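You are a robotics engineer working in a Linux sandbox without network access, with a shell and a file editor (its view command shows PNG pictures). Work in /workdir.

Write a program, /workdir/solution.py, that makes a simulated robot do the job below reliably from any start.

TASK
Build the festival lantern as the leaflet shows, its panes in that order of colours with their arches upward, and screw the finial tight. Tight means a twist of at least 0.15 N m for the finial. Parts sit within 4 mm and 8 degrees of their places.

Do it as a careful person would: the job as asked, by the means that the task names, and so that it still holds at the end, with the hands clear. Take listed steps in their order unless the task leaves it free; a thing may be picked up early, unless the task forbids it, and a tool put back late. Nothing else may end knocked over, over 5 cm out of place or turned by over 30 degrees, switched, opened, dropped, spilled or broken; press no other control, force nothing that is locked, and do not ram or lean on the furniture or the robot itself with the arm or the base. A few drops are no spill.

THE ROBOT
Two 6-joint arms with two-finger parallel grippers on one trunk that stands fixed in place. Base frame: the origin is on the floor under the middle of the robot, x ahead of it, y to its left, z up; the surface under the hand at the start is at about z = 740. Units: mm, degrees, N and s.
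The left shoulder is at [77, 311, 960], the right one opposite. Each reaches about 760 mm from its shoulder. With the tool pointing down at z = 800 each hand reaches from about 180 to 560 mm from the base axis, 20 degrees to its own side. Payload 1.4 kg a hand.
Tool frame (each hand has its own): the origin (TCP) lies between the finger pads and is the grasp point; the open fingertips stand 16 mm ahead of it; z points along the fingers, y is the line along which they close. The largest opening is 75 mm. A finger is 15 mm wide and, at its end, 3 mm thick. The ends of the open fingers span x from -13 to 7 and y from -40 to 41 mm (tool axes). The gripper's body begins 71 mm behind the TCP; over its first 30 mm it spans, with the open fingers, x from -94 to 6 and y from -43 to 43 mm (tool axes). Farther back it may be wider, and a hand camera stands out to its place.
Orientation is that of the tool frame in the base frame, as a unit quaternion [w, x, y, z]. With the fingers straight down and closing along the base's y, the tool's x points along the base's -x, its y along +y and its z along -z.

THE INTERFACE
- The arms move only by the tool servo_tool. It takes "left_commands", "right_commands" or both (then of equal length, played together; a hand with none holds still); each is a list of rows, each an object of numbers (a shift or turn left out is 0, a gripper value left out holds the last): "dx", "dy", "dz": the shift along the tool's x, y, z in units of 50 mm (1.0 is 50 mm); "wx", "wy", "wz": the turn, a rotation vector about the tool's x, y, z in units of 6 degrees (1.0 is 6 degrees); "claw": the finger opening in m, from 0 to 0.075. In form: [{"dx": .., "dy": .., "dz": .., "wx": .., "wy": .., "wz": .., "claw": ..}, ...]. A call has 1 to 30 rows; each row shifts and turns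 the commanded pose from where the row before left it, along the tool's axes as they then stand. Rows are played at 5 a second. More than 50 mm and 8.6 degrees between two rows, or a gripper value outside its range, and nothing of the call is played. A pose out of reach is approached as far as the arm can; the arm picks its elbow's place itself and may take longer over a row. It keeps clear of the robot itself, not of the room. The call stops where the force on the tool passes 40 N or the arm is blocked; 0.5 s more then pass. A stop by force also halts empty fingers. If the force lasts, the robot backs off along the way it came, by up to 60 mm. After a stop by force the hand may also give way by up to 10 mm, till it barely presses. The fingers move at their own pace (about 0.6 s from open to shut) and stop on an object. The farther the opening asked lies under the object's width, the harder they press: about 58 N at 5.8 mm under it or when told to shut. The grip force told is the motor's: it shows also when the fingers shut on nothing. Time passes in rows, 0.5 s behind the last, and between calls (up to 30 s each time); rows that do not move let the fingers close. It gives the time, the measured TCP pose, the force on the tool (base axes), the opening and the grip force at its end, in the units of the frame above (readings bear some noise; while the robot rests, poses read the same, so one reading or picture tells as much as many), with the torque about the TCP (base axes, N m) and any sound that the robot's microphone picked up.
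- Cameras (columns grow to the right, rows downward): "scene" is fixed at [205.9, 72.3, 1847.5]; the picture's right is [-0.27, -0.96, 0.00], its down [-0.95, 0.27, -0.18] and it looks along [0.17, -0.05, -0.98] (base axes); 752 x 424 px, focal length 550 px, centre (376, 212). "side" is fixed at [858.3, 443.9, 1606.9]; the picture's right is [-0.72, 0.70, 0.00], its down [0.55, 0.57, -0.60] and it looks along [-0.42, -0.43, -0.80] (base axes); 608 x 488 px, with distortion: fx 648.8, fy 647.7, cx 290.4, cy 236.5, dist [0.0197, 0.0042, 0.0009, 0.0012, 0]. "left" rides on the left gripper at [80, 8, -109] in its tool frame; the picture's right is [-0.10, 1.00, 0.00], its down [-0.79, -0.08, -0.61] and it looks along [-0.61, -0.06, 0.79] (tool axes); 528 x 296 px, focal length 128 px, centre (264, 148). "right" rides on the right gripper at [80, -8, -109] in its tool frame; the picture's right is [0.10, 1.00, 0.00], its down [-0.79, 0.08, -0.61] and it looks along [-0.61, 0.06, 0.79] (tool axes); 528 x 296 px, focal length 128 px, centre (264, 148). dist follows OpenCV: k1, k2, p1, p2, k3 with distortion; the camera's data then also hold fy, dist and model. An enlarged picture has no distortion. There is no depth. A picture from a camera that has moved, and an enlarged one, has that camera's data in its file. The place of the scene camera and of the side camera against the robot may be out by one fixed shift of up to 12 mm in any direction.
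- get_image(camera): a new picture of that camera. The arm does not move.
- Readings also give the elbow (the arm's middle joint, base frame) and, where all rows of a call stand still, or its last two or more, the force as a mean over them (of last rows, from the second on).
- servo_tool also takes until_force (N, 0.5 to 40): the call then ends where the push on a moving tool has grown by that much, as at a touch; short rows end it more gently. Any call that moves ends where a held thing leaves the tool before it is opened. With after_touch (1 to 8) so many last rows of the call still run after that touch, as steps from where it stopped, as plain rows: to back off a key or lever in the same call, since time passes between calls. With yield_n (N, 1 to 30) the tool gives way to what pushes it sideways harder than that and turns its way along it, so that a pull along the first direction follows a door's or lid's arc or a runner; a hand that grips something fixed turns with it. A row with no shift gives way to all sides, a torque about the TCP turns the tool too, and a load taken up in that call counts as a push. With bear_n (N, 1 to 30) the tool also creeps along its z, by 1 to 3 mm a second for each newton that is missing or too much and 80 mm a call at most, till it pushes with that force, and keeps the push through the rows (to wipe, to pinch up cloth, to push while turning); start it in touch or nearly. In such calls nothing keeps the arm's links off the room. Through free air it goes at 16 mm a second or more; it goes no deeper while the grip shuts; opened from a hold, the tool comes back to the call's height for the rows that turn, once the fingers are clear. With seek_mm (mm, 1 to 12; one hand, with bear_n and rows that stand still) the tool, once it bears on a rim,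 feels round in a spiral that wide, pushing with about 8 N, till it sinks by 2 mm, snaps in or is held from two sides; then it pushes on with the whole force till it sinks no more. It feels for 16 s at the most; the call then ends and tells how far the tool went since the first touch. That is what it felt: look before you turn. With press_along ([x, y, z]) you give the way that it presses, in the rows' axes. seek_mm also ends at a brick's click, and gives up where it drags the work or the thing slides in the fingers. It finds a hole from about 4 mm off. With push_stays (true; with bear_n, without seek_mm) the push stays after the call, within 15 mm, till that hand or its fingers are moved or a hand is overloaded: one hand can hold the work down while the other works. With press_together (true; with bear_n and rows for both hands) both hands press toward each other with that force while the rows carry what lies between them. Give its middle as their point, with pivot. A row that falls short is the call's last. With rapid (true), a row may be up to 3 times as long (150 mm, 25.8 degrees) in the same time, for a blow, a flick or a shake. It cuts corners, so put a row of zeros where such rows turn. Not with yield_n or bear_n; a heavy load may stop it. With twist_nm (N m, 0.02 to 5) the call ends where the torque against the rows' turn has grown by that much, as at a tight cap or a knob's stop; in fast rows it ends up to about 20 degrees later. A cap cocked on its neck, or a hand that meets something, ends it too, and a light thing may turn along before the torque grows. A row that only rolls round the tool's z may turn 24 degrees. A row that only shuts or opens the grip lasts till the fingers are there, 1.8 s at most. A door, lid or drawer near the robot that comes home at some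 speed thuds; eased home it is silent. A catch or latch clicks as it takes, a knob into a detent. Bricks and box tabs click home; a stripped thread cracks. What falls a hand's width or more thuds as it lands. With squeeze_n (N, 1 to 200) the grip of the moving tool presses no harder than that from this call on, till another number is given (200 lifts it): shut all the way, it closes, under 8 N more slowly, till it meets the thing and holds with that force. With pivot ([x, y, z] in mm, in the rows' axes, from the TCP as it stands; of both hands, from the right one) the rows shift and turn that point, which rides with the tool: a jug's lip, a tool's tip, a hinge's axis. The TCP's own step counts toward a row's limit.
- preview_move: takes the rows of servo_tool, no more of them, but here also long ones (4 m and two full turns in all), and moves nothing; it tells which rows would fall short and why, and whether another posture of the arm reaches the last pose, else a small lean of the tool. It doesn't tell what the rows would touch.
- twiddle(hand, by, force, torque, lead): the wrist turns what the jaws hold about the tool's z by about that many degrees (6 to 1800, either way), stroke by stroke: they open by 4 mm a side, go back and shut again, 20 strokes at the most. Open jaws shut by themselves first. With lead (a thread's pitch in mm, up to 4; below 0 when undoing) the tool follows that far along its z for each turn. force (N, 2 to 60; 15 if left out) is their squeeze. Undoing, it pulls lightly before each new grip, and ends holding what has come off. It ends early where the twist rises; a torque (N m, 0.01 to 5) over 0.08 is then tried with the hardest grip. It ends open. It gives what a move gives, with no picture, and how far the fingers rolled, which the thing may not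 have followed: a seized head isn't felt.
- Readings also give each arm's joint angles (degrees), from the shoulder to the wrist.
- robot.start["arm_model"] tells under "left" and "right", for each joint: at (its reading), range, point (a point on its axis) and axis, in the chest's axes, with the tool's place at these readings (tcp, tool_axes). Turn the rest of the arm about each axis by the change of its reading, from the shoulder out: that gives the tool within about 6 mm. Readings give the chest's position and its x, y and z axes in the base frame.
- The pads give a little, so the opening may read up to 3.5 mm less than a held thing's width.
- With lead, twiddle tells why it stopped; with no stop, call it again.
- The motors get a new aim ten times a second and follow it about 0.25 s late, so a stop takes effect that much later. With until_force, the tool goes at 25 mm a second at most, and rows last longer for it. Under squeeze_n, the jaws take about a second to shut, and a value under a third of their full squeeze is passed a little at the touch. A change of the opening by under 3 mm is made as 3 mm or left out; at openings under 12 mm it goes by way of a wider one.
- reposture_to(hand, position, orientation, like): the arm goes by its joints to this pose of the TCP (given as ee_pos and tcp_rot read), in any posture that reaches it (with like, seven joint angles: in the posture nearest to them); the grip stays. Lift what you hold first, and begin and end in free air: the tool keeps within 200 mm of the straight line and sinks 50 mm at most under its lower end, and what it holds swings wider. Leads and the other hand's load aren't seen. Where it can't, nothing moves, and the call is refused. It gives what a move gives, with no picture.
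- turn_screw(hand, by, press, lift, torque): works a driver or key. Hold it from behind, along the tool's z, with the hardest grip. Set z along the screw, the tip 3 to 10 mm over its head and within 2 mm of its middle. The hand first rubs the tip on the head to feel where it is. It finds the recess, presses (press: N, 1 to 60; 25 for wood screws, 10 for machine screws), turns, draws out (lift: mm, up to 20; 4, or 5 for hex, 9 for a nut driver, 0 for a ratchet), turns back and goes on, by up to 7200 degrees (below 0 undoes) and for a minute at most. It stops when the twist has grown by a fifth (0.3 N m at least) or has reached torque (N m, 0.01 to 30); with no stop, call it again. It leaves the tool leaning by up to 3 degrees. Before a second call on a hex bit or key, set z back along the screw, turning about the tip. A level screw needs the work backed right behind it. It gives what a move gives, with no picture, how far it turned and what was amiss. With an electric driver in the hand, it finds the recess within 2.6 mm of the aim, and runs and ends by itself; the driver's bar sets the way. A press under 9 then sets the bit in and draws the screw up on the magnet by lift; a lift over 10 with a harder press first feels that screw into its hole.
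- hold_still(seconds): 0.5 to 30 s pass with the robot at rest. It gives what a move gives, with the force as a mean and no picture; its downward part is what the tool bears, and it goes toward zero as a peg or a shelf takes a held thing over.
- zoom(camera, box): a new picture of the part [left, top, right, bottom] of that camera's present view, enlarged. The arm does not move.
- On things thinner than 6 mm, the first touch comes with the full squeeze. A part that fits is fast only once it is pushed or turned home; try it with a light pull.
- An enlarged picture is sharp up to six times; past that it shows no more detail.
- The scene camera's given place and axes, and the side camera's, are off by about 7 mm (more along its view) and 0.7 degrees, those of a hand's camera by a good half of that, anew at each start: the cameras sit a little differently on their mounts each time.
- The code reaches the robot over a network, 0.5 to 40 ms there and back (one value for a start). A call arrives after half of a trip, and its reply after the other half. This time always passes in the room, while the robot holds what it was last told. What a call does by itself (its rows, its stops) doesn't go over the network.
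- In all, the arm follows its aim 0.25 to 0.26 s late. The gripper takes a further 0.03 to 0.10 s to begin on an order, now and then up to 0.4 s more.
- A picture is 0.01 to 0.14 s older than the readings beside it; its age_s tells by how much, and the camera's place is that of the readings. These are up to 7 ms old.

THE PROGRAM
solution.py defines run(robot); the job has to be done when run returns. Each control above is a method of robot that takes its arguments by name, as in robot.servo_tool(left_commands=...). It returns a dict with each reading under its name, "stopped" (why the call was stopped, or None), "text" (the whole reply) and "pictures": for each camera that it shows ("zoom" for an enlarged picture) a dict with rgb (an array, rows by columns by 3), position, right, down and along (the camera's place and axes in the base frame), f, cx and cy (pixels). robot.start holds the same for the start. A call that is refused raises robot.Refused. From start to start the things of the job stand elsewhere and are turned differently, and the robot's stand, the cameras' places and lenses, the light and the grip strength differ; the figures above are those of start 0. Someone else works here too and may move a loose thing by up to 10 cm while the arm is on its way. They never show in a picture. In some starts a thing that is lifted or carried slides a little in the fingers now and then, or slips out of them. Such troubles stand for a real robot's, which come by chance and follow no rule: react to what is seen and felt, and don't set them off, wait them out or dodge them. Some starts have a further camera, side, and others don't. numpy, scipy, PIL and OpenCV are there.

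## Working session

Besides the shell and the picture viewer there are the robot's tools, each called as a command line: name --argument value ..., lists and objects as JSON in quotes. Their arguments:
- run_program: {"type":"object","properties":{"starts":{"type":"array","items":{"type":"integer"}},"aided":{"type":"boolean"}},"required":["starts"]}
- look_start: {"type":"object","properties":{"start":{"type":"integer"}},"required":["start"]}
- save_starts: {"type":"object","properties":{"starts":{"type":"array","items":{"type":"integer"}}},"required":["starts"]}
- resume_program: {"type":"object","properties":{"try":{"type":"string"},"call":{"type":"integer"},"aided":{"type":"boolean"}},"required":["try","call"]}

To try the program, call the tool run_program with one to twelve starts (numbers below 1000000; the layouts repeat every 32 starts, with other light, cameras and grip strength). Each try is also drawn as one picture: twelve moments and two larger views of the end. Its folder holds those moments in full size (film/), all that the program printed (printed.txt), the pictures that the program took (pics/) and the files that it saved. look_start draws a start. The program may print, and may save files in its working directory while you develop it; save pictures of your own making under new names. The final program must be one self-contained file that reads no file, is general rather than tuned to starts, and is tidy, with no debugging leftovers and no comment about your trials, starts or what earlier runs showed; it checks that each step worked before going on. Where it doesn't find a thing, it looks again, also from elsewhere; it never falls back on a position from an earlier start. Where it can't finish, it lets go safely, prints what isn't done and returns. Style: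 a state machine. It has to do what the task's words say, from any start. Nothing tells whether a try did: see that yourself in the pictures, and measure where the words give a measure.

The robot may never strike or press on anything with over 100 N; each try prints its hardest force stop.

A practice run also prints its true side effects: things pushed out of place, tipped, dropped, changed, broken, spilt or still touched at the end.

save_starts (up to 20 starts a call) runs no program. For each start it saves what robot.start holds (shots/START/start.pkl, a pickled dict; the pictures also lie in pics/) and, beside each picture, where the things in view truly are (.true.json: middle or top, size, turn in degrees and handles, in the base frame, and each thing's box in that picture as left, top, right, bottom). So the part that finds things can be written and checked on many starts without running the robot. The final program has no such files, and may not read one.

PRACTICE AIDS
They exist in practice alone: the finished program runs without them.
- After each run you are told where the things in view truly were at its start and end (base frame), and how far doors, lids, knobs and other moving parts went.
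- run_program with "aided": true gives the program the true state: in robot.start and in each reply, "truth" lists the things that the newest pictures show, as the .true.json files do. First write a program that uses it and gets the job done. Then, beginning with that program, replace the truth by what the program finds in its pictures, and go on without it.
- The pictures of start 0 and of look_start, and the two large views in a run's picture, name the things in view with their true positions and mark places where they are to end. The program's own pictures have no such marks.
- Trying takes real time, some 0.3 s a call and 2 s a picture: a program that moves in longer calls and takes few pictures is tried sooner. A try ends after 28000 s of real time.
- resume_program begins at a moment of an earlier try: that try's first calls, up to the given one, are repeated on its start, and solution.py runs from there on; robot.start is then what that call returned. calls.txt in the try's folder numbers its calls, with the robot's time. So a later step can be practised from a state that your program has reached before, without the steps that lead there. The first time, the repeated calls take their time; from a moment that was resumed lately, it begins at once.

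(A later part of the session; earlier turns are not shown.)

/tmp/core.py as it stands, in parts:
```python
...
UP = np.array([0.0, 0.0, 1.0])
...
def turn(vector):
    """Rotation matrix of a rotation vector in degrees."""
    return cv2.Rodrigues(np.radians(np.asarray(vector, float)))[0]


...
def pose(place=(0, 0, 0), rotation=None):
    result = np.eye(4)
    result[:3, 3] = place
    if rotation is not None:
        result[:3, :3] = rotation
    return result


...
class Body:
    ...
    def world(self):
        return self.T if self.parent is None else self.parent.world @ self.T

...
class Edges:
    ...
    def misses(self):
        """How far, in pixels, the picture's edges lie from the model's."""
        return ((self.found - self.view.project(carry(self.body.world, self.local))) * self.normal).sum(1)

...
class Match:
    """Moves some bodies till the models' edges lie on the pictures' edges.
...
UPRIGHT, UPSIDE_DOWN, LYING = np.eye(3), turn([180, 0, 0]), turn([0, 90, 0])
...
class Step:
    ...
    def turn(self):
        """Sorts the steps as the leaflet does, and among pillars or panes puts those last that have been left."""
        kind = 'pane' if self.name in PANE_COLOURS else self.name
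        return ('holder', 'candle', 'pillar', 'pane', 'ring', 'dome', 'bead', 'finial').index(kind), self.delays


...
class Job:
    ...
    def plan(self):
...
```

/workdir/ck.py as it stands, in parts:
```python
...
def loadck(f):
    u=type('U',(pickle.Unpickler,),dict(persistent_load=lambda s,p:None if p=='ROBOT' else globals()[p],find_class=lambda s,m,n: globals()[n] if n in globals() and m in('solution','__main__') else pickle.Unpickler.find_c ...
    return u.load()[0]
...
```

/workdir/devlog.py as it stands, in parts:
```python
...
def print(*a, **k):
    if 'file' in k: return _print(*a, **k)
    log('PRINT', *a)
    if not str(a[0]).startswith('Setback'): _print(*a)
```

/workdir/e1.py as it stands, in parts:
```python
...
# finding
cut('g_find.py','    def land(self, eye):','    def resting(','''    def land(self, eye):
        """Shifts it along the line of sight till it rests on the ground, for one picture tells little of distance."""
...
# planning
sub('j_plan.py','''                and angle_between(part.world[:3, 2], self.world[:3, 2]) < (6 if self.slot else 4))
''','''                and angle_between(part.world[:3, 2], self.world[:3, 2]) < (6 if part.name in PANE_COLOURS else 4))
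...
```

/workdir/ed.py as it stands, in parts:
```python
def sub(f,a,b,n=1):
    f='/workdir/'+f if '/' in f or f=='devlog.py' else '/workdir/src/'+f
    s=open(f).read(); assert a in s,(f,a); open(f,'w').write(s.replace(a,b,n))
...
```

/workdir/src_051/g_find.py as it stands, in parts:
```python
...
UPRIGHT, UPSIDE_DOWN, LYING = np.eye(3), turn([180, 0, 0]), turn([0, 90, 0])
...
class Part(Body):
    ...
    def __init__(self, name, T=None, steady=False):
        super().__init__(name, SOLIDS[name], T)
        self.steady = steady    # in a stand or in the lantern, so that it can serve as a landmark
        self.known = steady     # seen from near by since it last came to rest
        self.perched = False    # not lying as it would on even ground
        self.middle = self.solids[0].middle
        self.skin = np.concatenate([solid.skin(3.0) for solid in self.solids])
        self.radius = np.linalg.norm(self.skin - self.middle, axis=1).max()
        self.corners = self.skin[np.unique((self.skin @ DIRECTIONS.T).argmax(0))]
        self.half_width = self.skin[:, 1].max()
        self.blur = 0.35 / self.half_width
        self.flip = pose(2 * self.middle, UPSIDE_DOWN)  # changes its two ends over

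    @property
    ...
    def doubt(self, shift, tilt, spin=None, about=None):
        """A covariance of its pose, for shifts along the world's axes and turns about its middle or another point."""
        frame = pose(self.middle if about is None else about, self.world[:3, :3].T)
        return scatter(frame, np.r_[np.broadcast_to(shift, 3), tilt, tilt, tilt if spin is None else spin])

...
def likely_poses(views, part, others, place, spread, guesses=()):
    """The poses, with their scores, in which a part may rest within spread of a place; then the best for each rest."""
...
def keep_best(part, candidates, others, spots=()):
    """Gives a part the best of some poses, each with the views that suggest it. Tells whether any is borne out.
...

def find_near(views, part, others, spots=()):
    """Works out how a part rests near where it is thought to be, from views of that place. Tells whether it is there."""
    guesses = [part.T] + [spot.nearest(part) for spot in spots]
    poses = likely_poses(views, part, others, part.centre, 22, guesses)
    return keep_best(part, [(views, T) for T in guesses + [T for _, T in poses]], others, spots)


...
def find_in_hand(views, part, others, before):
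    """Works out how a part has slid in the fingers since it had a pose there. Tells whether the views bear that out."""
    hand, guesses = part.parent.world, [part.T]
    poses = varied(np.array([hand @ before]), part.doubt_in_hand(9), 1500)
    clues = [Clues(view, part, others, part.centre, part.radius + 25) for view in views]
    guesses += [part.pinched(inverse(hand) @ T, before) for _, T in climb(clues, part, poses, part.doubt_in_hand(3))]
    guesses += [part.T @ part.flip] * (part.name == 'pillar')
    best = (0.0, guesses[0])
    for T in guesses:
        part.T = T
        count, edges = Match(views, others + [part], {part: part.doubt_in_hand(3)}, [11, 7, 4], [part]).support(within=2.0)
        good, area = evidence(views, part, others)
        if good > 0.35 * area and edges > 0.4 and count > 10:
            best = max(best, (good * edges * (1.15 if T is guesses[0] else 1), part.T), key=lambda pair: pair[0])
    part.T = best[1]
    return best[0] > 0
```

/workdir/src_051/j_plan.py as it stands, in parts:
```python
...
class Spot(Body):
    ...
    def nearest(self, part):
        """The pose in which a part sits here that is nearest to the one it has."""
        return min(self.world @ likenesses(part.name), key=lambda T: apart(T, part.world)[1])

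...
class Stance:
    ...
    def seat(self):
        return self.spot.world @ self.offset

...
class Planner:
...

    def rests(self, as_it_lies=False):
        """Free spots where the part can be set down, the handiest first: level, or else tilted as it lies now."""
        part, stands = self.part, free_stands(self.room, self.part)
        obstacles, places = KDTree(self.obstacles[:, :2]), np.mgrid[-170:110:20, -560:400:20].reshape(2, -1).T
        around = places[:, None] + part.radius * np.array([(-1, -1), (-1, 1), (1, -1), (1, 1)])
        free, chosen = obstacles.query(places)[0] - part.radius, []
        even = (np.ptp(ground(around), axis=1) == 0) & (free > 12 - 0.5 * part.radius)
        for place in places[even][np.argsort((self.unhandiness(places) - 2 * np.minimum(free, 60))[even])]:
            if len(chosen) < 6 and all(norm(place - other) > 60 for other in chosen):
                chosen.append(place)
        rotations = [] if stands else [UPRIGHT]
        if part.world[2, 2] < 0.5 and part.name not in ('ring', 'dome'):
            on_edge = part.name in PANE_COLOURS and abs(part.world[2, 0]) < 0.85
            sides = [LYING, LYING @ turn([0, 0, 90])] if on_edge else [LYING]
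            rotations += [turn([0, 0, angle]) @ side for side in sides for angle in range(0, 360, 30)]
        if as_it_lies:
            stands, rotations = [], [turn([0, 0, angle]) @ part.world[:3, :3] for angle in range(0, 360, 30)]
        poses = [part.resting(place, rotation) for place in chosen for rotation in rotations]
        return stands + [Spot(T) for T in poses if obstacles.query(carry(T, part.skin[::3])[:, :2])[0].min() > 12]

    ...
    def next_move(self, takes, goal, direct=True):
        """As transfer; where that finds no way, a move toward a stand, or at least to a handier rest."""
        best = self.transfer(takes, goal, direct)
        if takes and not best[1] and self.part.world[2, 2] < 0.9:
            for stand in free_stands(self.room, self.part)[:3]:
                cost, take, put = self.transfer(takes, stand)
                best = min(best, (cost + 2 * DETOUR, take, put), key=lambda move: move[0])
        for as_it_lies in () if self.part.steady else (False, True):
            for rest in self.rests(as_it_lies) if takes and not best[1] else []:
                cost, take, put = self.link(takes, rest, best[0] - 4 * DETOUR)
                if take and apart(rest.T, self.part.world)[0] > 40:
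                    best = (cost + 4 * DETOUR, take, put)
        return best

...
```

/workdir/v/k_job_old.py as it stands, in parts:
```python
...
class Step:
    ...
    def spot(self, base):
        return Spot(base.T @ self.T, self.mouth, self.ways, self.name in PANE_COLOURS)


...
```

```bash
cd /workdir && cat src/h_arm.py && cat ed.py && cat devlog.py
```

```text
# ---------------------------------------------------------------------------- cameras and arms

class Setback(Exception):
    """A step has not worked out."""


class Eye:
    """One of the robot's cameras."""

    def __init__(self, robot, name):
        picture = robot.start['pictures'][name]
        axes = squared(np.c_[picture['right'], picture['down'], picture['along']])
        self.robot, self.name, self.body = robot, name, Body(name, T=pose(picture['position'], axes))
        self.balances = []
        self.wide = self.view(picture)

    def view(self, picture, wide=True):
        balance = mat_colour(picture['rgb']) if wide else None
        if balance is not None:
            self.balances.append(balance)
        return View(picture, self.body, np.median(self.balances, 0) if self.balances else USUAL_MAT)

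    def look(self):
        self.wide = self.view(self.robot.get_image(camera=self.name)['pictures'][self.name])
        return self.wide

    def zoom(self, point, radius):
        """An enlarged view of what lies within a radius of a point."""
        size = self.wide.size
        far = max(carry(inverse(self.body.world), point)[2], 30.0)
        half = size * np.clip(radius * self.wide.f / far / size[1], 1 / 12, 0.49)
        middle = np.clip(self.wide.project(point) + 0.5, half, size - half)
        reply = self.robot.zoom(camera=self.name, box=[float(each) for each in np.r_[middle - half, middle + half]])
        return self.view(reply['pictures']['zoom'], wide=False)


def match_fingertips(view, hand):
    """Moves a hand's camera till the fingertips fit its view, against the table or the mat. Tells whether they do."""
    camera, tips = view.camera, Body('fingertips', hand.solids[2::3], parent=hand)
    given, outcomes = camera.T, [(0.6, camera.T)]
    for material in ('backdrop', 'mat'):
        camera.T = given
        scene = [hand, Body('backdrop', [Hull(box((-900, -900, 100), (900, 900, 110)), material)], parent=hand)]
        match = Match([view], scene, {camera: [3.5, 3.5, 3.5, 0.35, 0.35, 0.35]}, [36, 24, 16, 10, 6, 4], [tips], 3.0)
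        outcomes.append((match.support()[1], camera.T))
    camera.T = max(outcomes, key=lambda outcome: outcome[0])[1]
    return camera.T is not given


class Arm:
    """An arm: where its hand truly is, and how to send it somewhere.

    The readings miss some faults: offsets of the joints, their sag under weight, play in the wrist, and the
    true places of the arm's foot and of its fingers. Each look through the hand's camera tells more about them.
    """

    FAULTS = np.r_[0.4, 0.45, 0.1, 2.2, 1.5, 1.6, 0.05, 0.05, 0.35, 0.9, 0.35, 0.05,
                   16, 12, 16, 0.4, 1.0, 0.7, 0.5, 0.5, 0.5, 0.2, 0.2, 0.2]
    DRIFT = np.r_[0.05, 0.03, 0.03, 0.08, 0.08, 0.08, np.zeros(6), 0.25, 0.25, 0.25, np.zeros(9)]
    PLAY = 11   # the fault that is the first joint's play
    FRICTION = np.r_[0.03, 0.12, 0.06, 0.10, 0.10, 0.10]     # how far each motor trails its aim
    SOFTNESS = np.r_[0.17, 0.17, 0.12, 4.2, 4.2, 6.0]        # and how much farther for each N m
    ROW = ('dx', 'dy', 'dz', 'wx', 'wy', 'wz')

    def __init__(self, robot, side):
        start = robot.start
        self.robot, self.side, self.outward = robot, side, 1 if side == 'left' else -1
        chest = pose(start['chest position'], squared(np.transpose(start['chest axes'])))
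        self.linkage = Linkage(start['arm_model'][side], chest)
        self.tool, self.load, self.ready = Body('hand', T=self.reading_in(start)), None, False
        self.eye = Eye(robot, side)
        self.eye.body.attach(self.tool)
        self.eye.body.solids = CAMERA_SOLIDS
        self.board, self.faults, self.spread = np.eye(4), np.zeros(len(self.FAULTS)), np.diag(self.FAULTS ** 2)
        self.faults[self.PLAY] = 0.12
        self.sense, self.sag = np.zeros(6), np.zeros(6)     # which way each joint last went; how far it rests off its aim
        self.push, self.rub = 0.0, 4.0      # how hard the fingers are to press downward; the force that friction feigns
        self.note(start)
        self.aim = self.read

    def find_fingertips(self):
        """Finds where the hand's camera sits, from the fingertips in its picture. Tells whether they show well."""
        self.eye.look()
        view = self.eye.zoom(carry(self.tool.T, [-10, 0, 0]), 42)
        self.ready = match_fingertips(view, self.tool)
        return self.ready

    # where the hand is

    def reading_in(self, reply):
        return pose(reply[self.side + '_ee_pos'], Rotation.from_quat(np.roll(reply[self.side + '_tcp_rot'], -1)).as_matrix())

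    def note(self, reply):
        self.read, self.stopped = self.reading_in(reply), reply.get('stopped')
        if f'{self.side} hand out of reach' in reply.get('text', ''):
            self.stopped = self.stopped or 'out of reach'
        self.gap = reply[self.side + '_finger_gap']
        self.force, self.torque = np.array(reply[self.side + '_ft_force']), np.array(reply[self.side + '_torque'])
        self.tool.solids = hand_solids(round(self.gap))
        self.locate()

    def locate(self):
        root = pose(self.linkage.root)
        self.foot = inverse(self.board) @ root @ from_step(self.faults[12:18]) @ inverse(root)
        self.fingers = from_step(self.faults[18:])
        self.joints = self.linkage.solve(self.read, clip=True)
        self.joints = self.joints + self.give(self.joints) @ self.faults[:12]
        self.tool.T = self.pose_at(self.joints)

    def levers(self, joints):
        """The levers on each joint of weights at the upper arm, the forearm, the wrist, the gripper and the pads."""
        T, points, axes = self.linkage.chain(joints)
        middles = np.r_[(points[1:3] + points[2:4]) / 2, points[4:5], carry(T, [[-44, 0, -100], PADS[:3, 3]])]
        levers = (np.cross(UP, middles - points[:, None]) * axes[:, None]).sum(-1)
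        return levers * (np.arange(6)[:, None] <= [1, 2, 3, 5, 5])

    def give(self, joints):
        """How far the joints stand from their readings for one unit of each of their faults."""
        load = self.levers(joints) @ [1.0, 1.0, 0.6, 0.9, -self.push / 9.81] / 100
        return np.c_[np.eye(6), np.diag(load)[:, 1:5], np.diag(np.tanh(10 * load))[:, 3], -np.diag(self.sense)[:, 0]]

    def lead(self, joints, push):
        """How far the motors' aims must lie beyond these joint angles for the fingers to press downward so hard."""
        return self.SOFTNESS * self.levers(joints)[:, -1] * push / 1000

    def twist_about(self, point):
        """The torque on the hand about the upright through a point."""
        return self.torque[2] + np.cross(self.tool.T[:3, 3] - point, self.force)[2] / 1000

    def pose_at(self, joints):
        return self.foot @ self.linkage.chain(joints)[0] @ self.fingers

    def joints_for(self, T):
        return self.linkage.solve(inverse(self.foot) @ T @ inverse(self.fingers))

    def margin(self, joints):
        return self.linkage.margin(joints - self.faults[:6])

    def bones(self, joints):
        """The tool's pose at these joint angles, and points along the middle of the forearm and the wrist."""
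        T, points, _ = self.linkage.chain(joints)
        T = self.foot @ T @ self.fingers
        elbow, wrist, hinge = carry(self.foot, points[2:5])
        crossing = carry(T, self.linkage.crossing)
        return T, np.r_[np.linspace(elbow, wrist, 8)[3:], np.linspace(wrist, crossing, 3)[1:],
                        np.linspace(crossing, crossing + 75 * unit(hinge - crossing), 3)[1:]]

    def distance(self, way, other):
        """How near to the other arm this one comes along a way, from middle to middle."""
        def points(arm, joints):
            T, links = arm.bones(joints)
            return np.r_[links, carry(T, [(0, 0, 0), (-70, 0, -80), (-20, 0, -80), (-45, 0, -160), (80, 0, -120)])]

        theirs = points(other, other.joints)
        return min(np.linalg.norm(points(self, joints)[:, None] - theirs, axis=2).min() for joints in way)

    def reading_for(self, joints):
        """What the joints read when they stand at these angles."""
        nearly = joints - self.give(joints) @ self.faults[:12]
        return joints - self.give(nearly) @ self.faults[:12]

    def effects(self):
        """How the hand's pose, in its own frame, depends on the faults."""
        T, points, axes = self.linkage.chain(self.joints)
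        points, axes = np.r_[points, [self.linkage.root] * 3], np.r_[axes, np.eye(3)]
        turns = np.c_[np.radians(np.cross(axes, T[:3, 3] - points)) @ T[:3, :3], axes @ T[:3, :3]].T
        return np.c_[turns[:, :6] @ self.give(self.joints), np.r_[T[:3, :3].T, np.zeros((3, 3))], turns[:, 6:], np.eye(6)]

    def doubt(self, wobble=1.0):
        """The covariance of the hand's pose before a look."""
        self.spread = self.spread + np.diag((wobble * self.DRIFT) ** 2)
        return self.effects() @ self.spread @ self.effects().T

    def learn(self, seen, doubt):
        """Takes in the pose of the hand that a look has shown, and its covariance."""
        effects = self.effects()
        before = effects @ self.spread @ effects.T
        gain = self.spread @ effects.T @ np.linalg.inv(before)
        for _ in range(2):
            self.locate()
            self.faults = self.faults + gain @ to_step(inverse(self.tool.T) @ seen)
        self.spread = self.spread - gain @ (before - doubt) @ gain.T
        self.locate()

    # moving it

    def play(self, readings, claw=None, **options):
        """Aims the tool at one pose after another, a row each if it is near. Tells whether all rows were played."""
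        aims = [self.aim]
        for goal in readings:
            start, (far, angle) = aims[-1], apart(aims[-1], goal)
            count = math.ceil(max(far / 48, angle / 8.3, 0.1))
            aims += [between(start, goal, (k + 1) / count) for k in range(count)]
        steps = [to_step(inverse(a) @ b) / [50, 50, 50, 6, 6, 6] for a, b in zip(aims, aims[1:])]
        rows = [dict(zip(self.ROW, map(float, step))) for step in steps]
        if claw is not None:
            rows[max(len(rows) - 6, 0)]['claw'] = float(np.clip(claw, 0, 75)) / 1000
        for first in range(0, len(rows), 30):
            self.note(self.robot.servo_tool(**{self.side + '_commands': rows[first:first + 30]}, **options))
            if self.stopped:
                self.resume()
                return False
            self.aim = aims[min(first + 30, len(rows))]
        return True

    def resume(self):
        """Takes up the aim anew after a stop, once the hand has come to rest."""
        stopped = self.stopped
        self.note(self.robot.servo_tool(**{self.side + '_commands': [dict.fromkeys(self.ROW, 0.0)] * 3}))
        self.aim, self.push, self.stopped = self.read, 0.0, stopped

    def aims_for(self, way, push):
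        """The aims that take the joints along a way, with a lead for their friction, their play and the push."""
        aims = []
        for before, joints, self.push in zip([self.joints] + way, way, np.linspace(self.push, push, len(way) + 1)[1:]):
            self.sense = np.clip(self.sense + (joints - before) / 0.08, -1, 1)
            self.sag = self.sag * math.exp(-np.abs(joints - before).max() / 60)
            lead = self.sense * self.FRICTION + self.sag + self.lead(joints, self.push)
            aims.append(self.linkage.chain(self.reading_for(joints) + lead)[0])
        return aims

    def follow(self, way, claw=None, free=True, push=0.0):
        """Moves by these joint angles, ending with this push; free tells that nothing is touched on the way."""
        start, aims = self.aim, self.aims_for(way, push)
        self.play(aims + aims[-1:] * (3 if push else 1), claw)
        trouble = self.stopped
        if norm(self.force) > (12 + 2 * self.rub if free else push + 25) or 'force' in (trouble or ''):
            trouble = trouble or 'it has touched something'
            reached = int(np.argmin([apart(aim, self.read)[0] for aim in aims]))
            self.play(([start] + aims)[reached::-1][:5] + [([start] + aims)[max(reached - 4, 0)]])
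        if trouble:
            raise Setback(f'the {self.side} arm was stopped: {trouble}')
        if free and apart(self.aim, self.read)[0] > 9:  # farther than a free hand trails: the robot has moved the aim
            self.aim, self.sag = pose(self.read[:3, 3], self.aim[:3, :3]), np.zeros(6)
        elif free:
            trail = self.linkage.solve(self.aim, True) - self.linkage.solve(self.read, True)
            sag = 0.4 * self.sag + 0.6 * (trail - self.sense * self.FRICTION)
            self.sag = sag / max(1.0, np.abs(sag).max() / 3)
            self.rub += 0.2 * (norm(self.force) - self.rub)

    def line(self, end, pace):
        """Joint angles along the straight line to a pose, as far as the arm reaches; and by how much it falls short."""
        far, angle = apart(self.tool.T, end)
        length = max(far, 4.5 * angle, 0.01)
        count = math.ceil(length / pace)
        way = self.joints_for(np.array([between(self.tool.T, end, (k + 1) / count) for k in range(count)]))
        way = way[np.minimum.accumulate(self.margin(way)) >= min(0, self.margin(self.joints) - 2)]
        return list(way), length * (1 - len(way) / count)

    def glide(self, T, pace=8.0, free=True, push=0.0, slack=5.0):
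        """Moves straight to a pose. At the edge of the arm's reach it may fall short by the slack."""
        way, shortfall = self.line(T, pace)
        if shortfall > slack:
            raise Setback(f'the {self.side} arm cannot reach there')
        self.follow(way or [self.joints], free=free, push=push)

    def withdraw(self, shift):
        """Takes the open hand away by a shift, or by as much of it as the arm can."""
        self.glide(shifted(self.tool.T, shift), slack=np.inf)

    def grips(self, width, excess=1.2):
        """Whether the fingers are shut on something of this width, or wider by an excess."""
        return max(0.8, width - 4.5) < self.gap < width + excess

    def open(self, gap):
        self.push = 0.0
        self.play([self.aim] * 3, gap)

    def shut(self, squeeze):
        self.play([self.aim] * 6, 0, squeeze_n=squeeze)
def sub(f,a,b,n=1):
    f='/workdir/'+f if '/' in f or f=='devlog.py' else '/workdir/src/'+f
    s=open(f).read(); assert a in s,(f,a); open(f,'w').write(s.replace(a,b,n))
def cut(f,a,b,new):
    f='/workdir/'+f if '/' in f or f=='devlog.py' else '/workdir/src/'+f
    s=open(f).read(); i=s.index(a); j=s.index(b,i) if b else len(s); open(f,'w').write(s[:i]+new+s[j:])


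# ---- development logging
import time as _time, pickle as _pickle, traceback as _tb, os as _os
import builtins as _bi; _print = _bi.print
np.set_printoptions(precision=2, suppress=True, linewidth=220)
_T0 = _time.time(); _LOG = open('log.txt', 'w'); _N = [0, 0.0, 0]; _TRUTH = [None]; _JOB = [None]; _OBS = []; _GF = [{}]; _BUDGET = [2400]
def log(*a):
    print(f'[{_N[0]:4d} {_N[1]:6.1f}]', *a, file=_LOG, flush=True)
class _Robot:
    def __init__(s, r): s.r = r; s.start = r.start; s.Refused = r.Refused
    def __getattr__(s, n):
        def f(**k):
            r = getattr(s.r, n)(**k); _N[0] += 1; _N[1] = r.get('time_s', _N[1])
            if r.get('truth'): _TRUTH[0] = r['truth']
            _GF[0] = {x: r.get(x + '_gripper_force') for x in ('left', 'right')}
            if r.get('stopped'): log('   STOPPED', r['stopped'])
            t = r.get('text', '')
            if 'out of reach' in t: log('   OUTOFREACH', [l[:200] for l in t.split('\n') if 'out of reach' in l])
            for l in t.split('\n'):
                if any(w in l.lower() for w in ('sound', 'click', 'thud', 'crack', 'heard', 'micro')): log('   TEXT', l[:200])
            if n == 'servo_tool' and set(k) - {'left_commands', 'right_commands', 'squeeze_n'} or n in ('twiddle',): log('   REPLY', [l[:200] for l in t.split('\n') if not l.startswith(('left_', 'right_', 'chest', 'time_s'))])
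            return r
        return f
def _overlay(view, scene, match):
    im = view.rgb[:, :, ::-1].copy()
    for e in match.edges:
        if e.view is view:
            for p, w, m in zip(view.project(carry(e.body.world, e.local)), e.weight, e.misses()):
                q = np.round(p).astype(int)
                if 0 <= q[0] < im.shape[1] and 0 <= q[1] < im.shape[0]: im[q[1], q[0]] = (0, 255, 0) if w > .3 and abs(m) < 1.5 else (0, 0, 255)
    return im
def _pdesc(p):
    T = p.world; s = f'{p.name} {T[:3, 3]} ax{np.degrees(T[:2, 2])}'
    if p.parent: s += f' inhand {to_step(p.T @ _JOB[0].take.grip.T)}' if False else ''
    t = _TRUTH[0]
    if t and _JOB[0].O is not None:
        t = t['things'] if isinstance(t, dict) else t
        c = carry(T, (p.skin.min(0) + p.skin.max(0)) / 2); k = 'pane' if p.name in PANE_COLOURS else p.name
        t = [x for x in t if k in x['name'].split()[-1]]
        if t:
            x = min(t, key=lambda x: norm(x['centre'] - _JOB[0].O - c)); s += f' | est-true {c - (x["centre"] - _JOB[0].O)} tilt {x["tilt"]}'
    return s
_observe = Job.observe
def _obs(self, arm, focus, radius, parts=None, *a, **k):
    T0 = arm.tool.T.copy(); P0 = {p: p.T.copy() for p in parts or {}}; t = _time.process_time()
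    views, m = _observe(self, arm, focus, radius, parts, *a, **k); _N[2] += 1
    log(f' obs{_N[2]} {arm.side[0]} tcp {arm.tool.T[:3, 3]} d {to_step(inverse(T0) @ arm.tool.T)} sup {m.support()[0]:.0f}/{m.support()[1]:.2f} {_time.process_time() - t:.1f}s')
    for p in P0: log(f'      {_pdesc(p)} moved {to_step(inverse(P0[p]) @ p.T)} sup {m.support(p)[0]:.0f}/{m.support(p)[1]:.2f}')
    cv2.imwrite(f'o{_N[2]:03d}.jpg', np.hstack([_overlay(v, None, m) for v in views]), [1, 90, cv2.IMWRITE_JPEG_SAMPLING_FACTOR, cv2.IMWRITE_JPEG_SAMPLING_FACTOR_444])
    _OBS.append(dict(n=_N[2], call=_N[0], side=arm.side, tool=arm.tool.T, read=arm.read, gap=arm.gap, mount=arm.eye.body.T, bal=views[0].balance, free=[self.room.parts.index(p) for p in P0 if p in self.room.parts],
                     parts=[(p.name, p.world, p.steady, p.parent is not None) for p in self.room.parts], cams=[(v.f, v.centre) for v in views], camT=[v.camera.world for v in views], bals=[v.balance for v in views], base=self.room.base.T, leaf=self.room.leaflet.T, truth=_TRUTH[0]))
    return views, m
Job.observe = _obs
_play = Arm.play
def _pl(self, readings, claw=None, **o):
    r = _play(self, readings, claw, **o); e = self.foot[:3, :3] @ (self.read[:3, 3] - readings[-1][:3, 3])
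    log(f'   play {self.side[0]} n{len(readings)} claw {claw} {o or ""} tcp {self.tool.T[:3, 3]} err {e} {apart(self.read, readings[-1])[1]:.2f} F {self.force} M {self.torque} gap {self.gap} g{_GF[0].get(self.side)}')
    return r
Arm.play = _pl
def _sdesc(s):
    if s is None: return 'None'
    T = s.tool; q = s.arm.joints_for(T); return f'{s.arm.side[0]} at {s.seat[:3, 3].round()} tilt{angle_between(T[:3, 2], -UP):.0f} w{s.grip.width} c{s.cost:.1f} q{q.round()}'
_wr = Job.watch_roof
def _wroof(self):
    r = _wr(self); t = _TRUTH[0]; a = self.arm; s = ''
    if t:
        t = t['things'] if isinstance(t, dict) else t; d = {x['name'].split()[-1]: x for x in t}
        s = ' '.join(f"{k[0]} {(np.array(d[k]['centre']) - self.O)[:2]} y{d[k]['yaw']:.0f}" for k in ('dome', 'ring') if k in d)
    fz, mz = a.force[2], a.twist_about(self.part.world[:3, 3])
    log(f'ROOF a{self.angle:.0f} h{self.part.T[2, 3]:.1f} sway {self.sway()[:2].round(1)} tw {self.twist():.1f} push {a.push:.0f} Fz {fz:.1f} Mz {mz:.2f} raw {a.torque[2]:.2f} trim {self.trim[:2].round(1)} hand{to_step(inverse(spun(self.angle, self.part.world[:3, 3]) @ self.hold) @ a.tool.T).round(0)}', s)
    return r
Job.watch_roof = _wroof
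def _outline(view, part, scene):
    im = view.rgb[:, :, ::-1].copy(); loc, d = view.outline(part, 4); P = carry(part.world, loc); px = view.project(P); i = np.flatnonzero(view.inside(px))
    if len(i):
        al = unit(view.project(P[i] + .01 * d[i] @ part.world[:3, :3].T) - px[i]); n = al[:, ::-1] * [1, -1]
        dep = view.cast([part], np.r_[px[i] - .004 * n, px[i] + .004 * n])[0]
        for p in px[i][np.abs(dep.reshape(2, -1).min(0) - np.linalg.norm(P[i] - view.camera.world[:3, 3], axis=1)) < 1.2]: im[int(p[1] + .5), int(p[0] + .5)] = (0, 255, 0)
    return im
def _finder(name):
    f = globals()[name]
    def g(views, part, others, *a, **k):
        t = _time.process_time(); T0 = part.world; r = f(views, part, others, *a, **k)
        log('  FIND', name, r, _pdesc(part), f'z{part.world[2, 2]:.2f} perched {part.perched} moved {norm(carry(part.world - T0, part.middle)):.1f}', f'{_time.process_time() - t:.0f}s')
        _OBS.append(dict(n=-1, find=name, call=_N[0], side='', ok=r, T0=T0, T=part.world, name=part.name, camT=[v.camera.world for v in views], cams=[(v.f, v.centre) for v in views], bals=[v.balance for v in views], truth=_TRUTH[0],
                         base=_JOB[0].room.base.T, leaf=_JOB[0].room.leaflet.T, parts=[(p.name, p.world) for p in _JOB[0].room.parts if p is not part]))
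        vs = sorted(views, key=lambda v: np.abs(v.project(part.centre) / v.size - .5).max())[:2]
        if vs and len({v.rgb.shape for v in vs}) == 1: cv2.imwrite(f'f{_N[0]:04d}_{name[5:]}_{part.name}.jpg', np.hstack([_outline(v, part, others) for v in vs]), [1, 90, cv2.IMWRITE_JPEG_SAMPLING_FACTOR, cv2.IMWRITE_JPEG_SAMPLING_FACTOR_444])
        return r
    globals()[name] = g
for _n in ('find_part', 'find_near', 'find_in_hand'): _finder(_n)
_ts = Job.take_stock
def _tsl(self, view):
    n = len(self.doubtful); _ts(self, view)
    if len(self.doubtful) > n: log('  DOUBTFUL', [_pdesc(p) for p in self.doubtful[n:]])
Job.take_stock = _tsl
import io as _io, zlib as _zlib, base64 as _b64
View.__getstate__ = lambda s: {k: v for k, v in s.__dict__.items() if k not in ('rgb', 'smooth')}
def _vcopy(s):
    v = object.__new__(View); v.__dict__.update(s.__dict__); return v
View.__copy__ = _vcopy
Part.__getstate__ = lambda s: {k: v for k, v in s.__dict__.items() if k not in ('skin', 'solids')}
def _pset(s, d): Part.__init__(s, d['name']); s.__dict__.update(d)
Part.__setstate__ = _pset
class _P(_pickle.Pickler):
    def persistent_id(s, o):
        if isinstance(o, _Robot): return 'ROBOT'
        if isinstance(o, type) and globals().get(o.__name__) is o: return o.__name__
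def _save(job, f, name):
    b = _io.BytesIO(); _P(b).dump((job, name, _N[:])); open(f, 'wb').write(_zlib.compress(b.getvalue()))
def _load(data, robot):
    u = type('U', (_pickle.Unpickler,), dict(persistent_load=lambda s, p: robot if p == 'ROBOT' else globals()[p]))(_io.BytesIO(_zlib.decompress(data)))
    return u.load()
def _wrap(name):
    f = getattr(Job, name)
    def g(self, *a):
        log('STATE', name, self.step.name if self.step else '', f'sb{self.setbacks}', f'rt{_time.time() - _T0:.0f}')
        if name in ('choose', 'thread', 'reach', 'tighten', 'recover', 'fit', 'fetch', 'examine', 'nudge', 'search') and self.steps: _save(self, f'ck{_N[0]:04d}_{name}.pkl', name)
        try: r = f(self, *a)
        except Setback as e: log('SETBACK', name, e); raise
        except Exception as e: log('SETBACK CRASH', _tb.format_exc()); raise Setback('crash')
        if _N[0] > _BUDGET[0] and name not in ('give_up', 'finish'): log('BUDGET'); return State.END
        if name == 'survey': log(self.arms[0].board[:3, 3], [(p.name, p.T[:3, 3].round().tolist()) for p in self.room.parts[6:]])
        if name == 'plan' and r in (State.FETCH, State.CARRY): log('   take', _sdesc(self.take), '| put', _sdesc(self.put))
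        return r
    setattr(Job, name, g)
for _n in [s.name.lower() for s in State]:
    if hasattr(Job, _n): _wrap(_n)
def run(robot):
    if '_CK' in globals() and robot.start.get('time_s', 0) > 1:
        job, name, n = _load(_b64.b64decode(_CK), _Robot(robot)); _JOB[0] = job; _N[:] = n; first = State[name.upper()]
        for a in job.arms:
            st = a.stopped; a.note(robot.start) if a.side + '_ee_pos' in robot.start else None
            if apart(a.aim, a.read)[0] > 12: a.aim = a.read; job.witness = None; log('DIVERGED', a.side)
    else:
        job = _JOB[0] = Job(_Robot(robot)); job.O = None; t = robot.start.get('truth'); first = State.SURVEY
        if t:
            t = t['things'] if isinstance(t, dict) else t
            p = np.array([x['centre'] for x in t if 'pillar' in x['name']]); job.O = np.array([p[:, 0].min() + 100, p[:, 1].max() - 200, 749])
    try: experiment(job) if 'experiment' in globals() else job.run(first)
    except Exception: log(_tb.format_exc()); print(_tb.format_exc()[-300:])
    log('END cpu', _time.process_time()); _pickle.dump(_OBS, open('obs.pkl', 'wb'))
def print(*a, **k):
    if 'file' in k: return _print(*a, **k)
    log('PRINT', *a)
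    if not str(a[0]).startswith('Setback'): _print(*a)
```

```bash
cd /workdir && python3 - <<'E'
from ed import *
sub('g_find.py',"        self.flip = pose(2 * self.middle, UPSIDE_DOWN)  # changes its two ends over\n",
"        self.flip = pose(2 * (51 * UP if name == 'pillar' else self.middle), UPSIDE_DOWN)   # changes its two ends over\n")
sub('g_find.py','''def find_near(views, part, others, spots=()):
    """Works out how a part rests near where it is thought to be, from views of that place. Tells whether it is there."""
    guesses = [part.T] + [spot.nearest(part) for spot in spots]
    poses = likely_poses(views, part, others, part.centre, 22, guesses)
    return keep_best(part, [(views, T) for T in guesses + [T for _, T in poses]], others, spots)
''','''def tell_ends_apart(views, pillar, others):
    """Puts a lying pillar that way round in which the edges of its two pins fit the views best."""
    def fit(T):
        pillar.T = T
        match = Match(views, others + [pillar], {pillar: pillar.doubt(0.5, 0.5)}, [4, 4], [pillar], 1.5)
        scores = [score for edges in match.edges
                  for score in (edges.weight / (1 + (edges.misses() / 0.7) ** 2))[np.abs(edges.local[:, 2] - 51) > 40]]
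        return sum(scores) / max(len(scores), 1)

    pillar.T = max(pillar.T, pillar.T @ pillar.flip, key=fit)


def find_near(views, part, others, spots=()):
    """Works out how a part rests near where it is thought to be, from views of that place. Tells whether it is there."""
    guesses = [part.T] + [spot.nearest(part) for spot in spots]
    poses = likely_poses(views, part, others, part.centre, 22, guesses)
    found = keep_best(part, [(views, T) for T in guesses + [T for _, T in poses]], others, spots)
    if found and part.name == 'pillar' and abs(part.T[2, 2]) < 0.9:
        tell_ends_apart(views, part, others)
    return found
''')
sub('g_find.py',"    guesses += [part.T @ part.flip] * (part.name == 'pillar')\n","")
sub('j_plan.py',"        if part.world[2, 2] < 0.5 and part.name not in ('ring', 'dome'):\n","        if (part.world[2, 2] < 0.5 or any(arm.load is part for arm in self.arms)) and part.name not in ('ring', 'dome'):\n")
E
cat rf.py | head -40; cat t_flip.py | head -30
```

```text
from dev import *
# replay of FIND entries
@functools.cache
def obs(run): return pickle.load(open(f'/workdir/runs/{run}/obs.pkl','rb'))
def entry(run,call,kind=None):
    O=obs(run); return next(k for k,o in enumerate(O) if o['n']==-1 and o['call']==call and (kind is None or o['find']==kind))
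def setup(run,k):
    O=obs(run); o=O[k]; F=fixtures(); F[2].T=o['base']
    leaf=Body('leaflet', [Hull(np.r_[LEAFLET, LEAFLET * [0, 1, 0] + [150, 0, 0]], 'other')], o['leaf'])
    others=F+[leaf]+[Part(n,T.copy()) for n,T in o['parts']]; p=Part(o['name'],o['T0'].copy()); pm=picmap(run); n=len(o['cams'])
    if o['find']=='find_near':
        prev=[q for q in O[:k] if q['n']>0][-n:]; fs=[pm[q['call']-len(q['cams'])+2] for q in prev]
    else: fs=[pm[c] for c in sorted(c for c in pm if c<=o['call'])[-n:]]
    vs=[View(loadpic(f),Body('c',T=T.copy()),b) for f,T,b in zip(fs,o['camT'],o['bals'])]
    return o,vs,p,others
def desc(p): return f'c{p.centre.round(1)} ax{p.T[:3,2].round(2)}'
if __name__=='__main__':
    run=sys.argv[1]; o,vs,p,others=setup(run,entry(run,int(sys.argv[2]),'find_near')); ims=[]
    print('run gave',o['ok'],carry(o['T'],p.middle),o['T'][:3,2])
    c=likely_poses(vs,p,others,p.centre,22,[p.T]); C=[v.camera.T.copy() for v in vs]
    for s,T in [(0,p.T)]+c:
        p.T=T; a=desc(p); sc,p.T,per=settle(vs,p,others,vs[1:]); m=Match(vs,others+[p],{p:[.01]*6},[4],[p],3.0)
        print(f'{s:.0f}',a,'->',desc(p),f'{sc:.0f}',per,'ev',np.round(evidence(vs,p,others,110)),'sup',np.round(m.support(p,2),2),f'h{p.height_over_ground(p.T):.1f}')
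        ims+= [overlay(v,others+[p],1,only=[p]) for v in vs]
    sheet(ims,len(vs)*(2 if len(vs)==1 else 1),'v/a.png')
from rf import *
FL=pose([0,0,102],UPSIDE_DOWN)
cases=[]
for d in sorted(glob.glob('/workdir/runs/04[3589]_*')+glob.glob('/workdir/runs/05[01]_*')):
    run=os.path.basename(d)
    try: O=obs(run)
    except Exception: continue
    n=int(run.split('start')[1])
    for k,o in enumerate(O):
        if o['n']==-1 and o['find']=='find_near' and o['name']=='pillar' and o['ok'] and o['T'][2,2]<0.9 and o.get('truth') and 'leaf' in o:
            try:
                prev=[q for q in O[:k] if q['n']>0]
                _,vs,p,others=setup(run,k)
            except Exception as e: print('skip',run,o['call'],repr(e)[:60]); continue
            p.T=o['T'].copy(); t=true_of(o,n,'pillar')
            if not t: continue
            e=min((p.centre-x['c'] for x in t),key=norm); al=e@p.T[:3,2]
            if norm(e)>9: continue
            cases.append((run,k,al))
            ev=[]
            for v in vs:
                p.T=o['T'].copy(); a=evidence([v],p,others,220)[0]; p.T=o['T']@FL; b=evidence([v],p,others,220)[0]; ev.append(a-b)
            print(run,o['call'],f'along {al:5.1f} off {norm(e):.1f}','FLIP' if al>2.2 else '    ',np.round(ev),f'sum {sum(ev):.0f}',flush=True)
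pickle.dump(cases,open('/tmp/flipcases.pkl','wb'))
```

```bash
cd /workdir && cat ck.py && grep -n "cannot be put" runs/051_start162/log.txt | head -3 && ls runs/051_start162/ck* | tail -12 && grep -n "STATE\|SETBACK\|take" runs/051_start162/log.txt | tail -60 | cut -c1-230
```

```text
from rf import *
import io,zlib
def _pset(s, d): Part.__init__(s, d['name']); s.__dict__.update(d)
Part.__setstate__=_pset
def loadck(f):
    u=type('U',(pickle.Unpickler,),dict(persistent_load=lambda s,p:None if p=='ROBOT' else globals()[p],find_class=lambda s,m,n: globals()[n] if n in globals() and m in('solution','__main__') else pickle.Unpickler.find_class(s,m,n)))(io.BytesIO(zlib.decompress(open(f,'rb').read())))
    return u.load()[0]
def anyck(run): return loadck(sorted(glob.glob(f'/workdir/runs/{run}/ck*'))[1])
1020:[1035 1092.1] SETBACK plan the pillar cannot be put anywhere as it is held
1021:[1035 1092.1] PRINT Setback: the pillar cannot be put anywhere as it is held
1026:[1037 1099.4] SETBACK plan the pillar cannot be put anywhere as it is held
runs/051_start162/ck0948_recover.pkl
runs/051_start162/ck0956_fit.pkl
runs/051_start162/ck0962_examine.pkl
runs/051_start162/ck0968_choose.pkl
runs/051_start162/ck0968_fetch.pkl
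runs/051_start162/ck0995_fit.pkl
runs/051_start162/ck1033_recover.pkl
runs/051_start162/ck1035_recover.pkl
runs/051_start162/ck1037_recover.pkl
runs/051_start162/ck1039_recover.pkl
runs/051_start162/ck1041_recover.pkl
runs/051_start162/ck1043_recover.pkl
669:[ 697  762.7] STATE fetch pillar sb4.0 rt1506
682:[ 709  790.9] SETBACK fetch the fingers have missed the pillar
684:[ 709  790.9] STATE recover pillar sb5.0 rt1528
685:[ 709  790.9] STATE examine pillar sb5.0 rt1528
691:[ 715  796.7] STATE choose pillar sb5.0 rt1542
692:[ 715  796.7] STATE plan pillar sb5.0 rt1542
693:[ 715  796.7]    take r at [48. 18. 21.] tilt38 w14.4 c20.2 q[  50.   42.  112.    7.  122. -112.] | put r at [ 58. -32.  16.] tilt42 w14.4 c10.1 q[ 22.  30. 106.   2.  91.   1.]
694:[ 715  796.7] STATE fetch pillar sb5.0 rt1568
710:[ 730  827.9] STATE carry pillar sb5.0 rt1600
717:[ 740  846.6] STATE fit pillar sb5.0 rt1626
728:[ 754  854.3] STATE release pillar sb5.0 rt1651
736:[ 763  861.4] STATE check pillar sb5.0 rt1669
741:[ 769  861.4] STATE choose pillar sb5.0 rt1674
742:[ 769  861.4] STATE plan pillar sb5.0 rt1675
743:[ 769  861.4]    take r at [ 206. -176.   -1.] tilt34 w14.4 c3.9 q[ -6.  61.  68.  27.  66. -44.] | put r at [ 0. 67. 16.] tilt56 w14.4 c7.7 q[ 55.  53.  85.  35. 145. -99.]
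744:[ 769  861.4] STATE fetch pillar sb5.0 rt1683
760:[ 784  881.0] STATE carry pillar sb5.0 rt1703
766:[ 790  896.8] STATE fit pillar sb5.0 rt1723
831:[ 854  931.7] SETBACK fit the pillar does not go home
833:[ 854  931.7] STATE recover pillar sb6.0 rt1825
836:[ 856  935.1] STATE plan pillar sb6.0 rt1831
837:[ 856  935.1]    take r at [ 206. -174.   -1.] tilt34 w14.4 c4.0 q[ -6.  61.  67.  27.  66. -44.] | put r at [-0. 67. 16.] tilt60 w14.4 c17.8 q[  55.   56.   85.   30.  150. -100.]
838:[ 856  935.1] STATE carry pillar sb6.0 rt1831
842:[ 859  936.5] STATE fit pillar sb6.0 rt1834
932:[ 948  984.2] SETBACK fit the pillar does not go home
934:[ 948  984.2] STATE recover pillar sb7.0 rt1983
937:[ 950  987.9] STATE plan pillar sb7.0 rt1989
938:[ 950  987.9]    take r at [ 206. -174.   -1.] tilt34 w14.4 c4.0 q[ -6.  61.  67.  27.  66. -44.] | put r at [-130. -180.    0.] tilt64 w14.4 c8.5 q[-29.  46. 120.  48.  32.  51.]
939:[ 950  987.9] STATE carry pillar sb7.0 rt2012
944:[ 956 1009.7] STATE fit pillar sb7.0 rt2039
949:[ 960 1013.8] STATE release pillar sb7.0 rt2045
952:[ 962 1016.6] STATE check pillar sb7.0 rt2049
953:[ 962 1016.6] STATE examine pillar sb7.5 rt2049
959:[ 968 1026.3] STATE choose pillar sb7.5 rt2064
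960:[ 968 1026.3] STATE plan pillar sb7.5 rt2064
961:[ 968 1026.3]    take r at [-160. -270.    9.] tilt20 w14.4 c2.7 q[ 19.  33. 123.  34. 107. -51.] | put r at [ 1. 66. 16.] tilt70 w14.4 c1.5 q[ 45.  36. 129. -51. 122.  14.]
962:[ 968 1026.3] STATE fetch pillar sb7.5 rt2077
978:[ 983 1047.3] STATE carry pillar sb7.5 rt2098
986:[ 995 1062.0] STATE fit pillar sb7.5 rt2125
1014:[1033 1087.3] SETBACK fit the pillar does not go home
1016:[1033 1087.3] STATE recover pillar sb8.5 rt2193
1019:[1035 1092.1] STATE plan pillar sb8.5 rt2197
1020:[1035 1092.1] SETBACK plan the pillar cannot be put anywhere as it is held
1022:[1035 1092.1] STATE recover pillar sb9.5 rt2202
1025:[1037 1099.4] STATE plan pillar sb9.5 rt2208
1026:[1037 1099.4] SETBACK plan the pillar cannot be put anywhere as it is held
1028:[1037 1099.4] STATE recover pillar sb10.5 rt2213
1031:[1039 1106.7] STATE plan pillar sb10.5 rt2219
1032:[1039 1106.7] SETBACK plan the pillar cannot be put anywhere as it is held
1034:[1039 1106.7] STATE recover pillar sb11.5 rt2226
1037:[1041 1114.1] STATE plan pillar sb11.5 rt2232
1038:[1041 1114.1] SETBACK plan the pillar cannot be put anywhere as it is held
1040:[1041 1114.1] STATE recover pillar sb12.5 rt2237
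1043:[1043 1121.5] STATE plan pillar sb12.5 rt2243
1044:[1043 1121.5] SETBACK plan the pillar cannot be put anywhere as it is held
1046:[1043 1121.5] STATE recover pillar sb13.5 rt2248
1049:[1045 1128.8] STATE plan pillar sb13.5 rt2253
1050:[1045 1128.8] SETBACK plan the pillar cannot be put anywhere as it is held
1052:[1045 1128.8] STATE give_up pillar sb14.5 rt2259
1058:[1049 1139.6] STATE finish pillar sb14.5 rt2273
```

```bash
cd /workdir && python3 - <<'E'
from ed import *
sub('j_plan.py',"        if (part.world[2, 2] < 0.5 or any(arm.load is part for arm in self.arms)) and part.name not in ('ring', 'dome'):\n","        if part.world[2, 2] < 0.5 and part.name not in ('ring', 'dome'):\n")
sub('j_plan.py','''    def rests(self, as_it_lies=False):
        """Free spots where the part can be set down, the handiest first: level, or else tilted as it lies now."""''',
'''    def rests(self, anyhow=False):
        """Free spots where the part can be set down, the handiest first: as is best for it, or else anyhow."""''')
sub('j_plan.py','''        if as_it_lies:
            stands, rotations = [], [turn([0, 0, angle]) @ part.world[:3, :3] for angle in range(0, 360, 30)]
''','''        if anyhow:
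            sides = [part.world[:3, :3]] + [LYING] * (part.name == 'pillar' and part.world[2, 2] >= 0.5)
            stands, rotations = [], [turn([0, 0, angle]) @ side for side in sides for angle in range(0, 360, 30)]
''')
sub('j_plan.py','''        for as_it_lies in () if self.part.steady else (False, True):
            for rest in self.rests(as_it_lies) if takes and not best[1] else []:''','''        for anyhow in () if self.part.steady else (False, True):
            for rest in self.rests(anyhow) if takes and not best[1] else []:''')
E
head -20 dev.py; cat > t_held.py <<'E'
from ck import *
import time
job=loadck('/workdir/runs/051_start162/ck1035_recover.pkl')
t=time.time(); r=job.plan(); print(r, time.time()-t, job.put.seat.round(2), job.put.cost)
E
export OMP_NUM_THREADS=1 OPENBLAS_NUM_THREADS=1; python3 t_held.py
```

```text
import os, pickle, json, glob, sys, time
_src=''.join(open(f).read() for f in sorted(glob.glob('/workdir/src/*.py')))
open('/tmp/core.py','w').write(_src)
exec(compile(_src,'/tmp/core.py','exec'))
np.set_printoptions(precision=2, suppress=True, linewidth=200)
ORIGIN={0:(465,-30),1:(465,20),2:(465,-80),3:(565,70),4:(465,-30),5:(465,20),6:(515,20),7:(515,-80),8:(465,-80),9:(415,-30),10:(465,-30),11:(515,20),12:(565,70),13:(465,20),14:(515,-80),15:(565,-30),16:(465,20),17:(515,20),18:(465,20),19:(515,20),20:(465,20),21:(515,-80),22:(515,-30),23:(465,20)}
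def origin(n): return np.array([*ORIGIN[n%32],749.])
def q2R(q): return Rotation.from_quat([q[1],q[2],q[3],q[0]]).as_matrix()
def loadpic(f):
    c=json.load(open(f[:-4]+'.json')); c['rgb']=cv2.imread(f)[:,:,::-1].copy(); return c
def cam_pose(c):
    u,_,v=np.linalg.svd(np.array([c['right'],c['down'],c['along']],float).T); return pose(c['position'],u@v)
def overlay(view,scene,scale=2,match=None,spacing=3,only=None):
    im=cv2.resize(view.rgb[:,:,::-1],None,fx=scale,fy=scale,interpolation=cv2.INTER_CUBIC)
    eye=view.camera.world[:3,3]
    for b in only or scene:
        if not b.solids: continue
        loc,d=view.outline(b,spacing); P=carry(b.world,loc); px=view.project(P); i=np.flatnonzero(view.inside(px))
        if not len(i): continue
        al=unit(view.project(P[i]+.01*d[i]@b.world[:3,:3].T)-px[i]); n=al[:,::-1]*[1,-1]Traceback (most recent call last):
  File "/workdir/t_held.py", line 4, in <module>
    t=time.time(); r=job.plan(); print(r, time.time()-t, job.put.seat.round(2), job.put.cost)
                     ~~~~~~~~^^
  File "/tmp/core.py", line 2362, in plan
    _, _, put = Planner(self.room, self.arms, self.part, True).next_move([held], goal, self.misfits < 2)
                ~~~~~~~~~~~~~~~~~~~~~~~~~~~~~~~~~~~~~~~~~~~~~~~~~~~~~~~~^^^^^^^^^^^^^^^^^^^^^^^^^^^^^^^^
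  File "/tmp/core.py", line 1789, in next_move
    for rest in self.rests(anyhow) if takes and not best[1] else []:
                ~~~~~~~~~~^^^^^^^^
  File "/tmp/core.py", line 1763, in rests
    sides = [part.world[:3, :3]] + [LYING] * (part.name == 'pillar' and part.world[2, 2] >= 0.5)
                                   ~~~~~~~~^~~~~~~~~~~~~~~~~~~~~~~~~~~~~~~~~~~~~~~~~~~~~~~~~~~~~
TypeError: can't multiply sequence by non-int of type 'numpy.bool'
```

```bash
cd /workdir && python3 - <<'E'
from ed import *
sub('j_plan.py',"            sides = [part.world[:3, :3]] + [LYING] * (part.name == 'pillar' and part.world[2, 2] >= 0.5)\n",
"            sides = [part.world[:3, :3]] + [LYING] * (part.name == 'pillar')\n")
E
export OMP_NUM_THREADS=1 OPENBLAS_NUM_THREADS=1; python3 t_held.py; grep -l CRASH runs/04*/log.txt runs/05*/log.txt | head; cat src/b_geom.py | head -40
```

```text
State.CARRY 4.791879415512085 [[   0.     -0.5     0.87 -175.9 ]
 [   0.      0.87    0.5  -206.5 ]
 [  -1.      0.      0.      7.06]
 [   0.      0.      0.      1.  ]] 1.2034842813244668
runs/041_start64/log.txt
runs/041_start66/log.txt
runs/041_start69/log.txt
runs/042_start64/log.txt
runs/042_start66/log.txt

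# ---------------------------------------------------------------------------- poses

UP = np.array([0.0, 0.0, 1.0])


def unit(v):
    v = np.asarray(v, float)
    return v / (np.linalg.norm(v, axis=-1, keepdims=True) + 1e-12)


def norm(v):
    return float(np.linalg.norm(v))


def turn(vector):
    """Rotation matrix of a rotation vector in degrees."""
    return cv2.Rodrigues(np.radians(np.asarray(vector, float)))[0]


def turn_vector(matrix):
    return np.degrees(Rotation.from_matrix(matrix).as_rotvec())


def squared(matrix):
    """The rotation matrix nearest to a rounded one."""
    u, _, v = np.linalg.svd(np.asarray(matrix, float))
    return u @ v


def pose(place=(0, 0, 0), rotation=None):
    result = np.eye(4)
    result[:3, 3] = place
    if rotation is not None:
        result[:3, :3] = rotation
    return result


def spun(degrees, place=(0, 0, 0)):
    return pose(place, turn([0, 0, degrees]))
```

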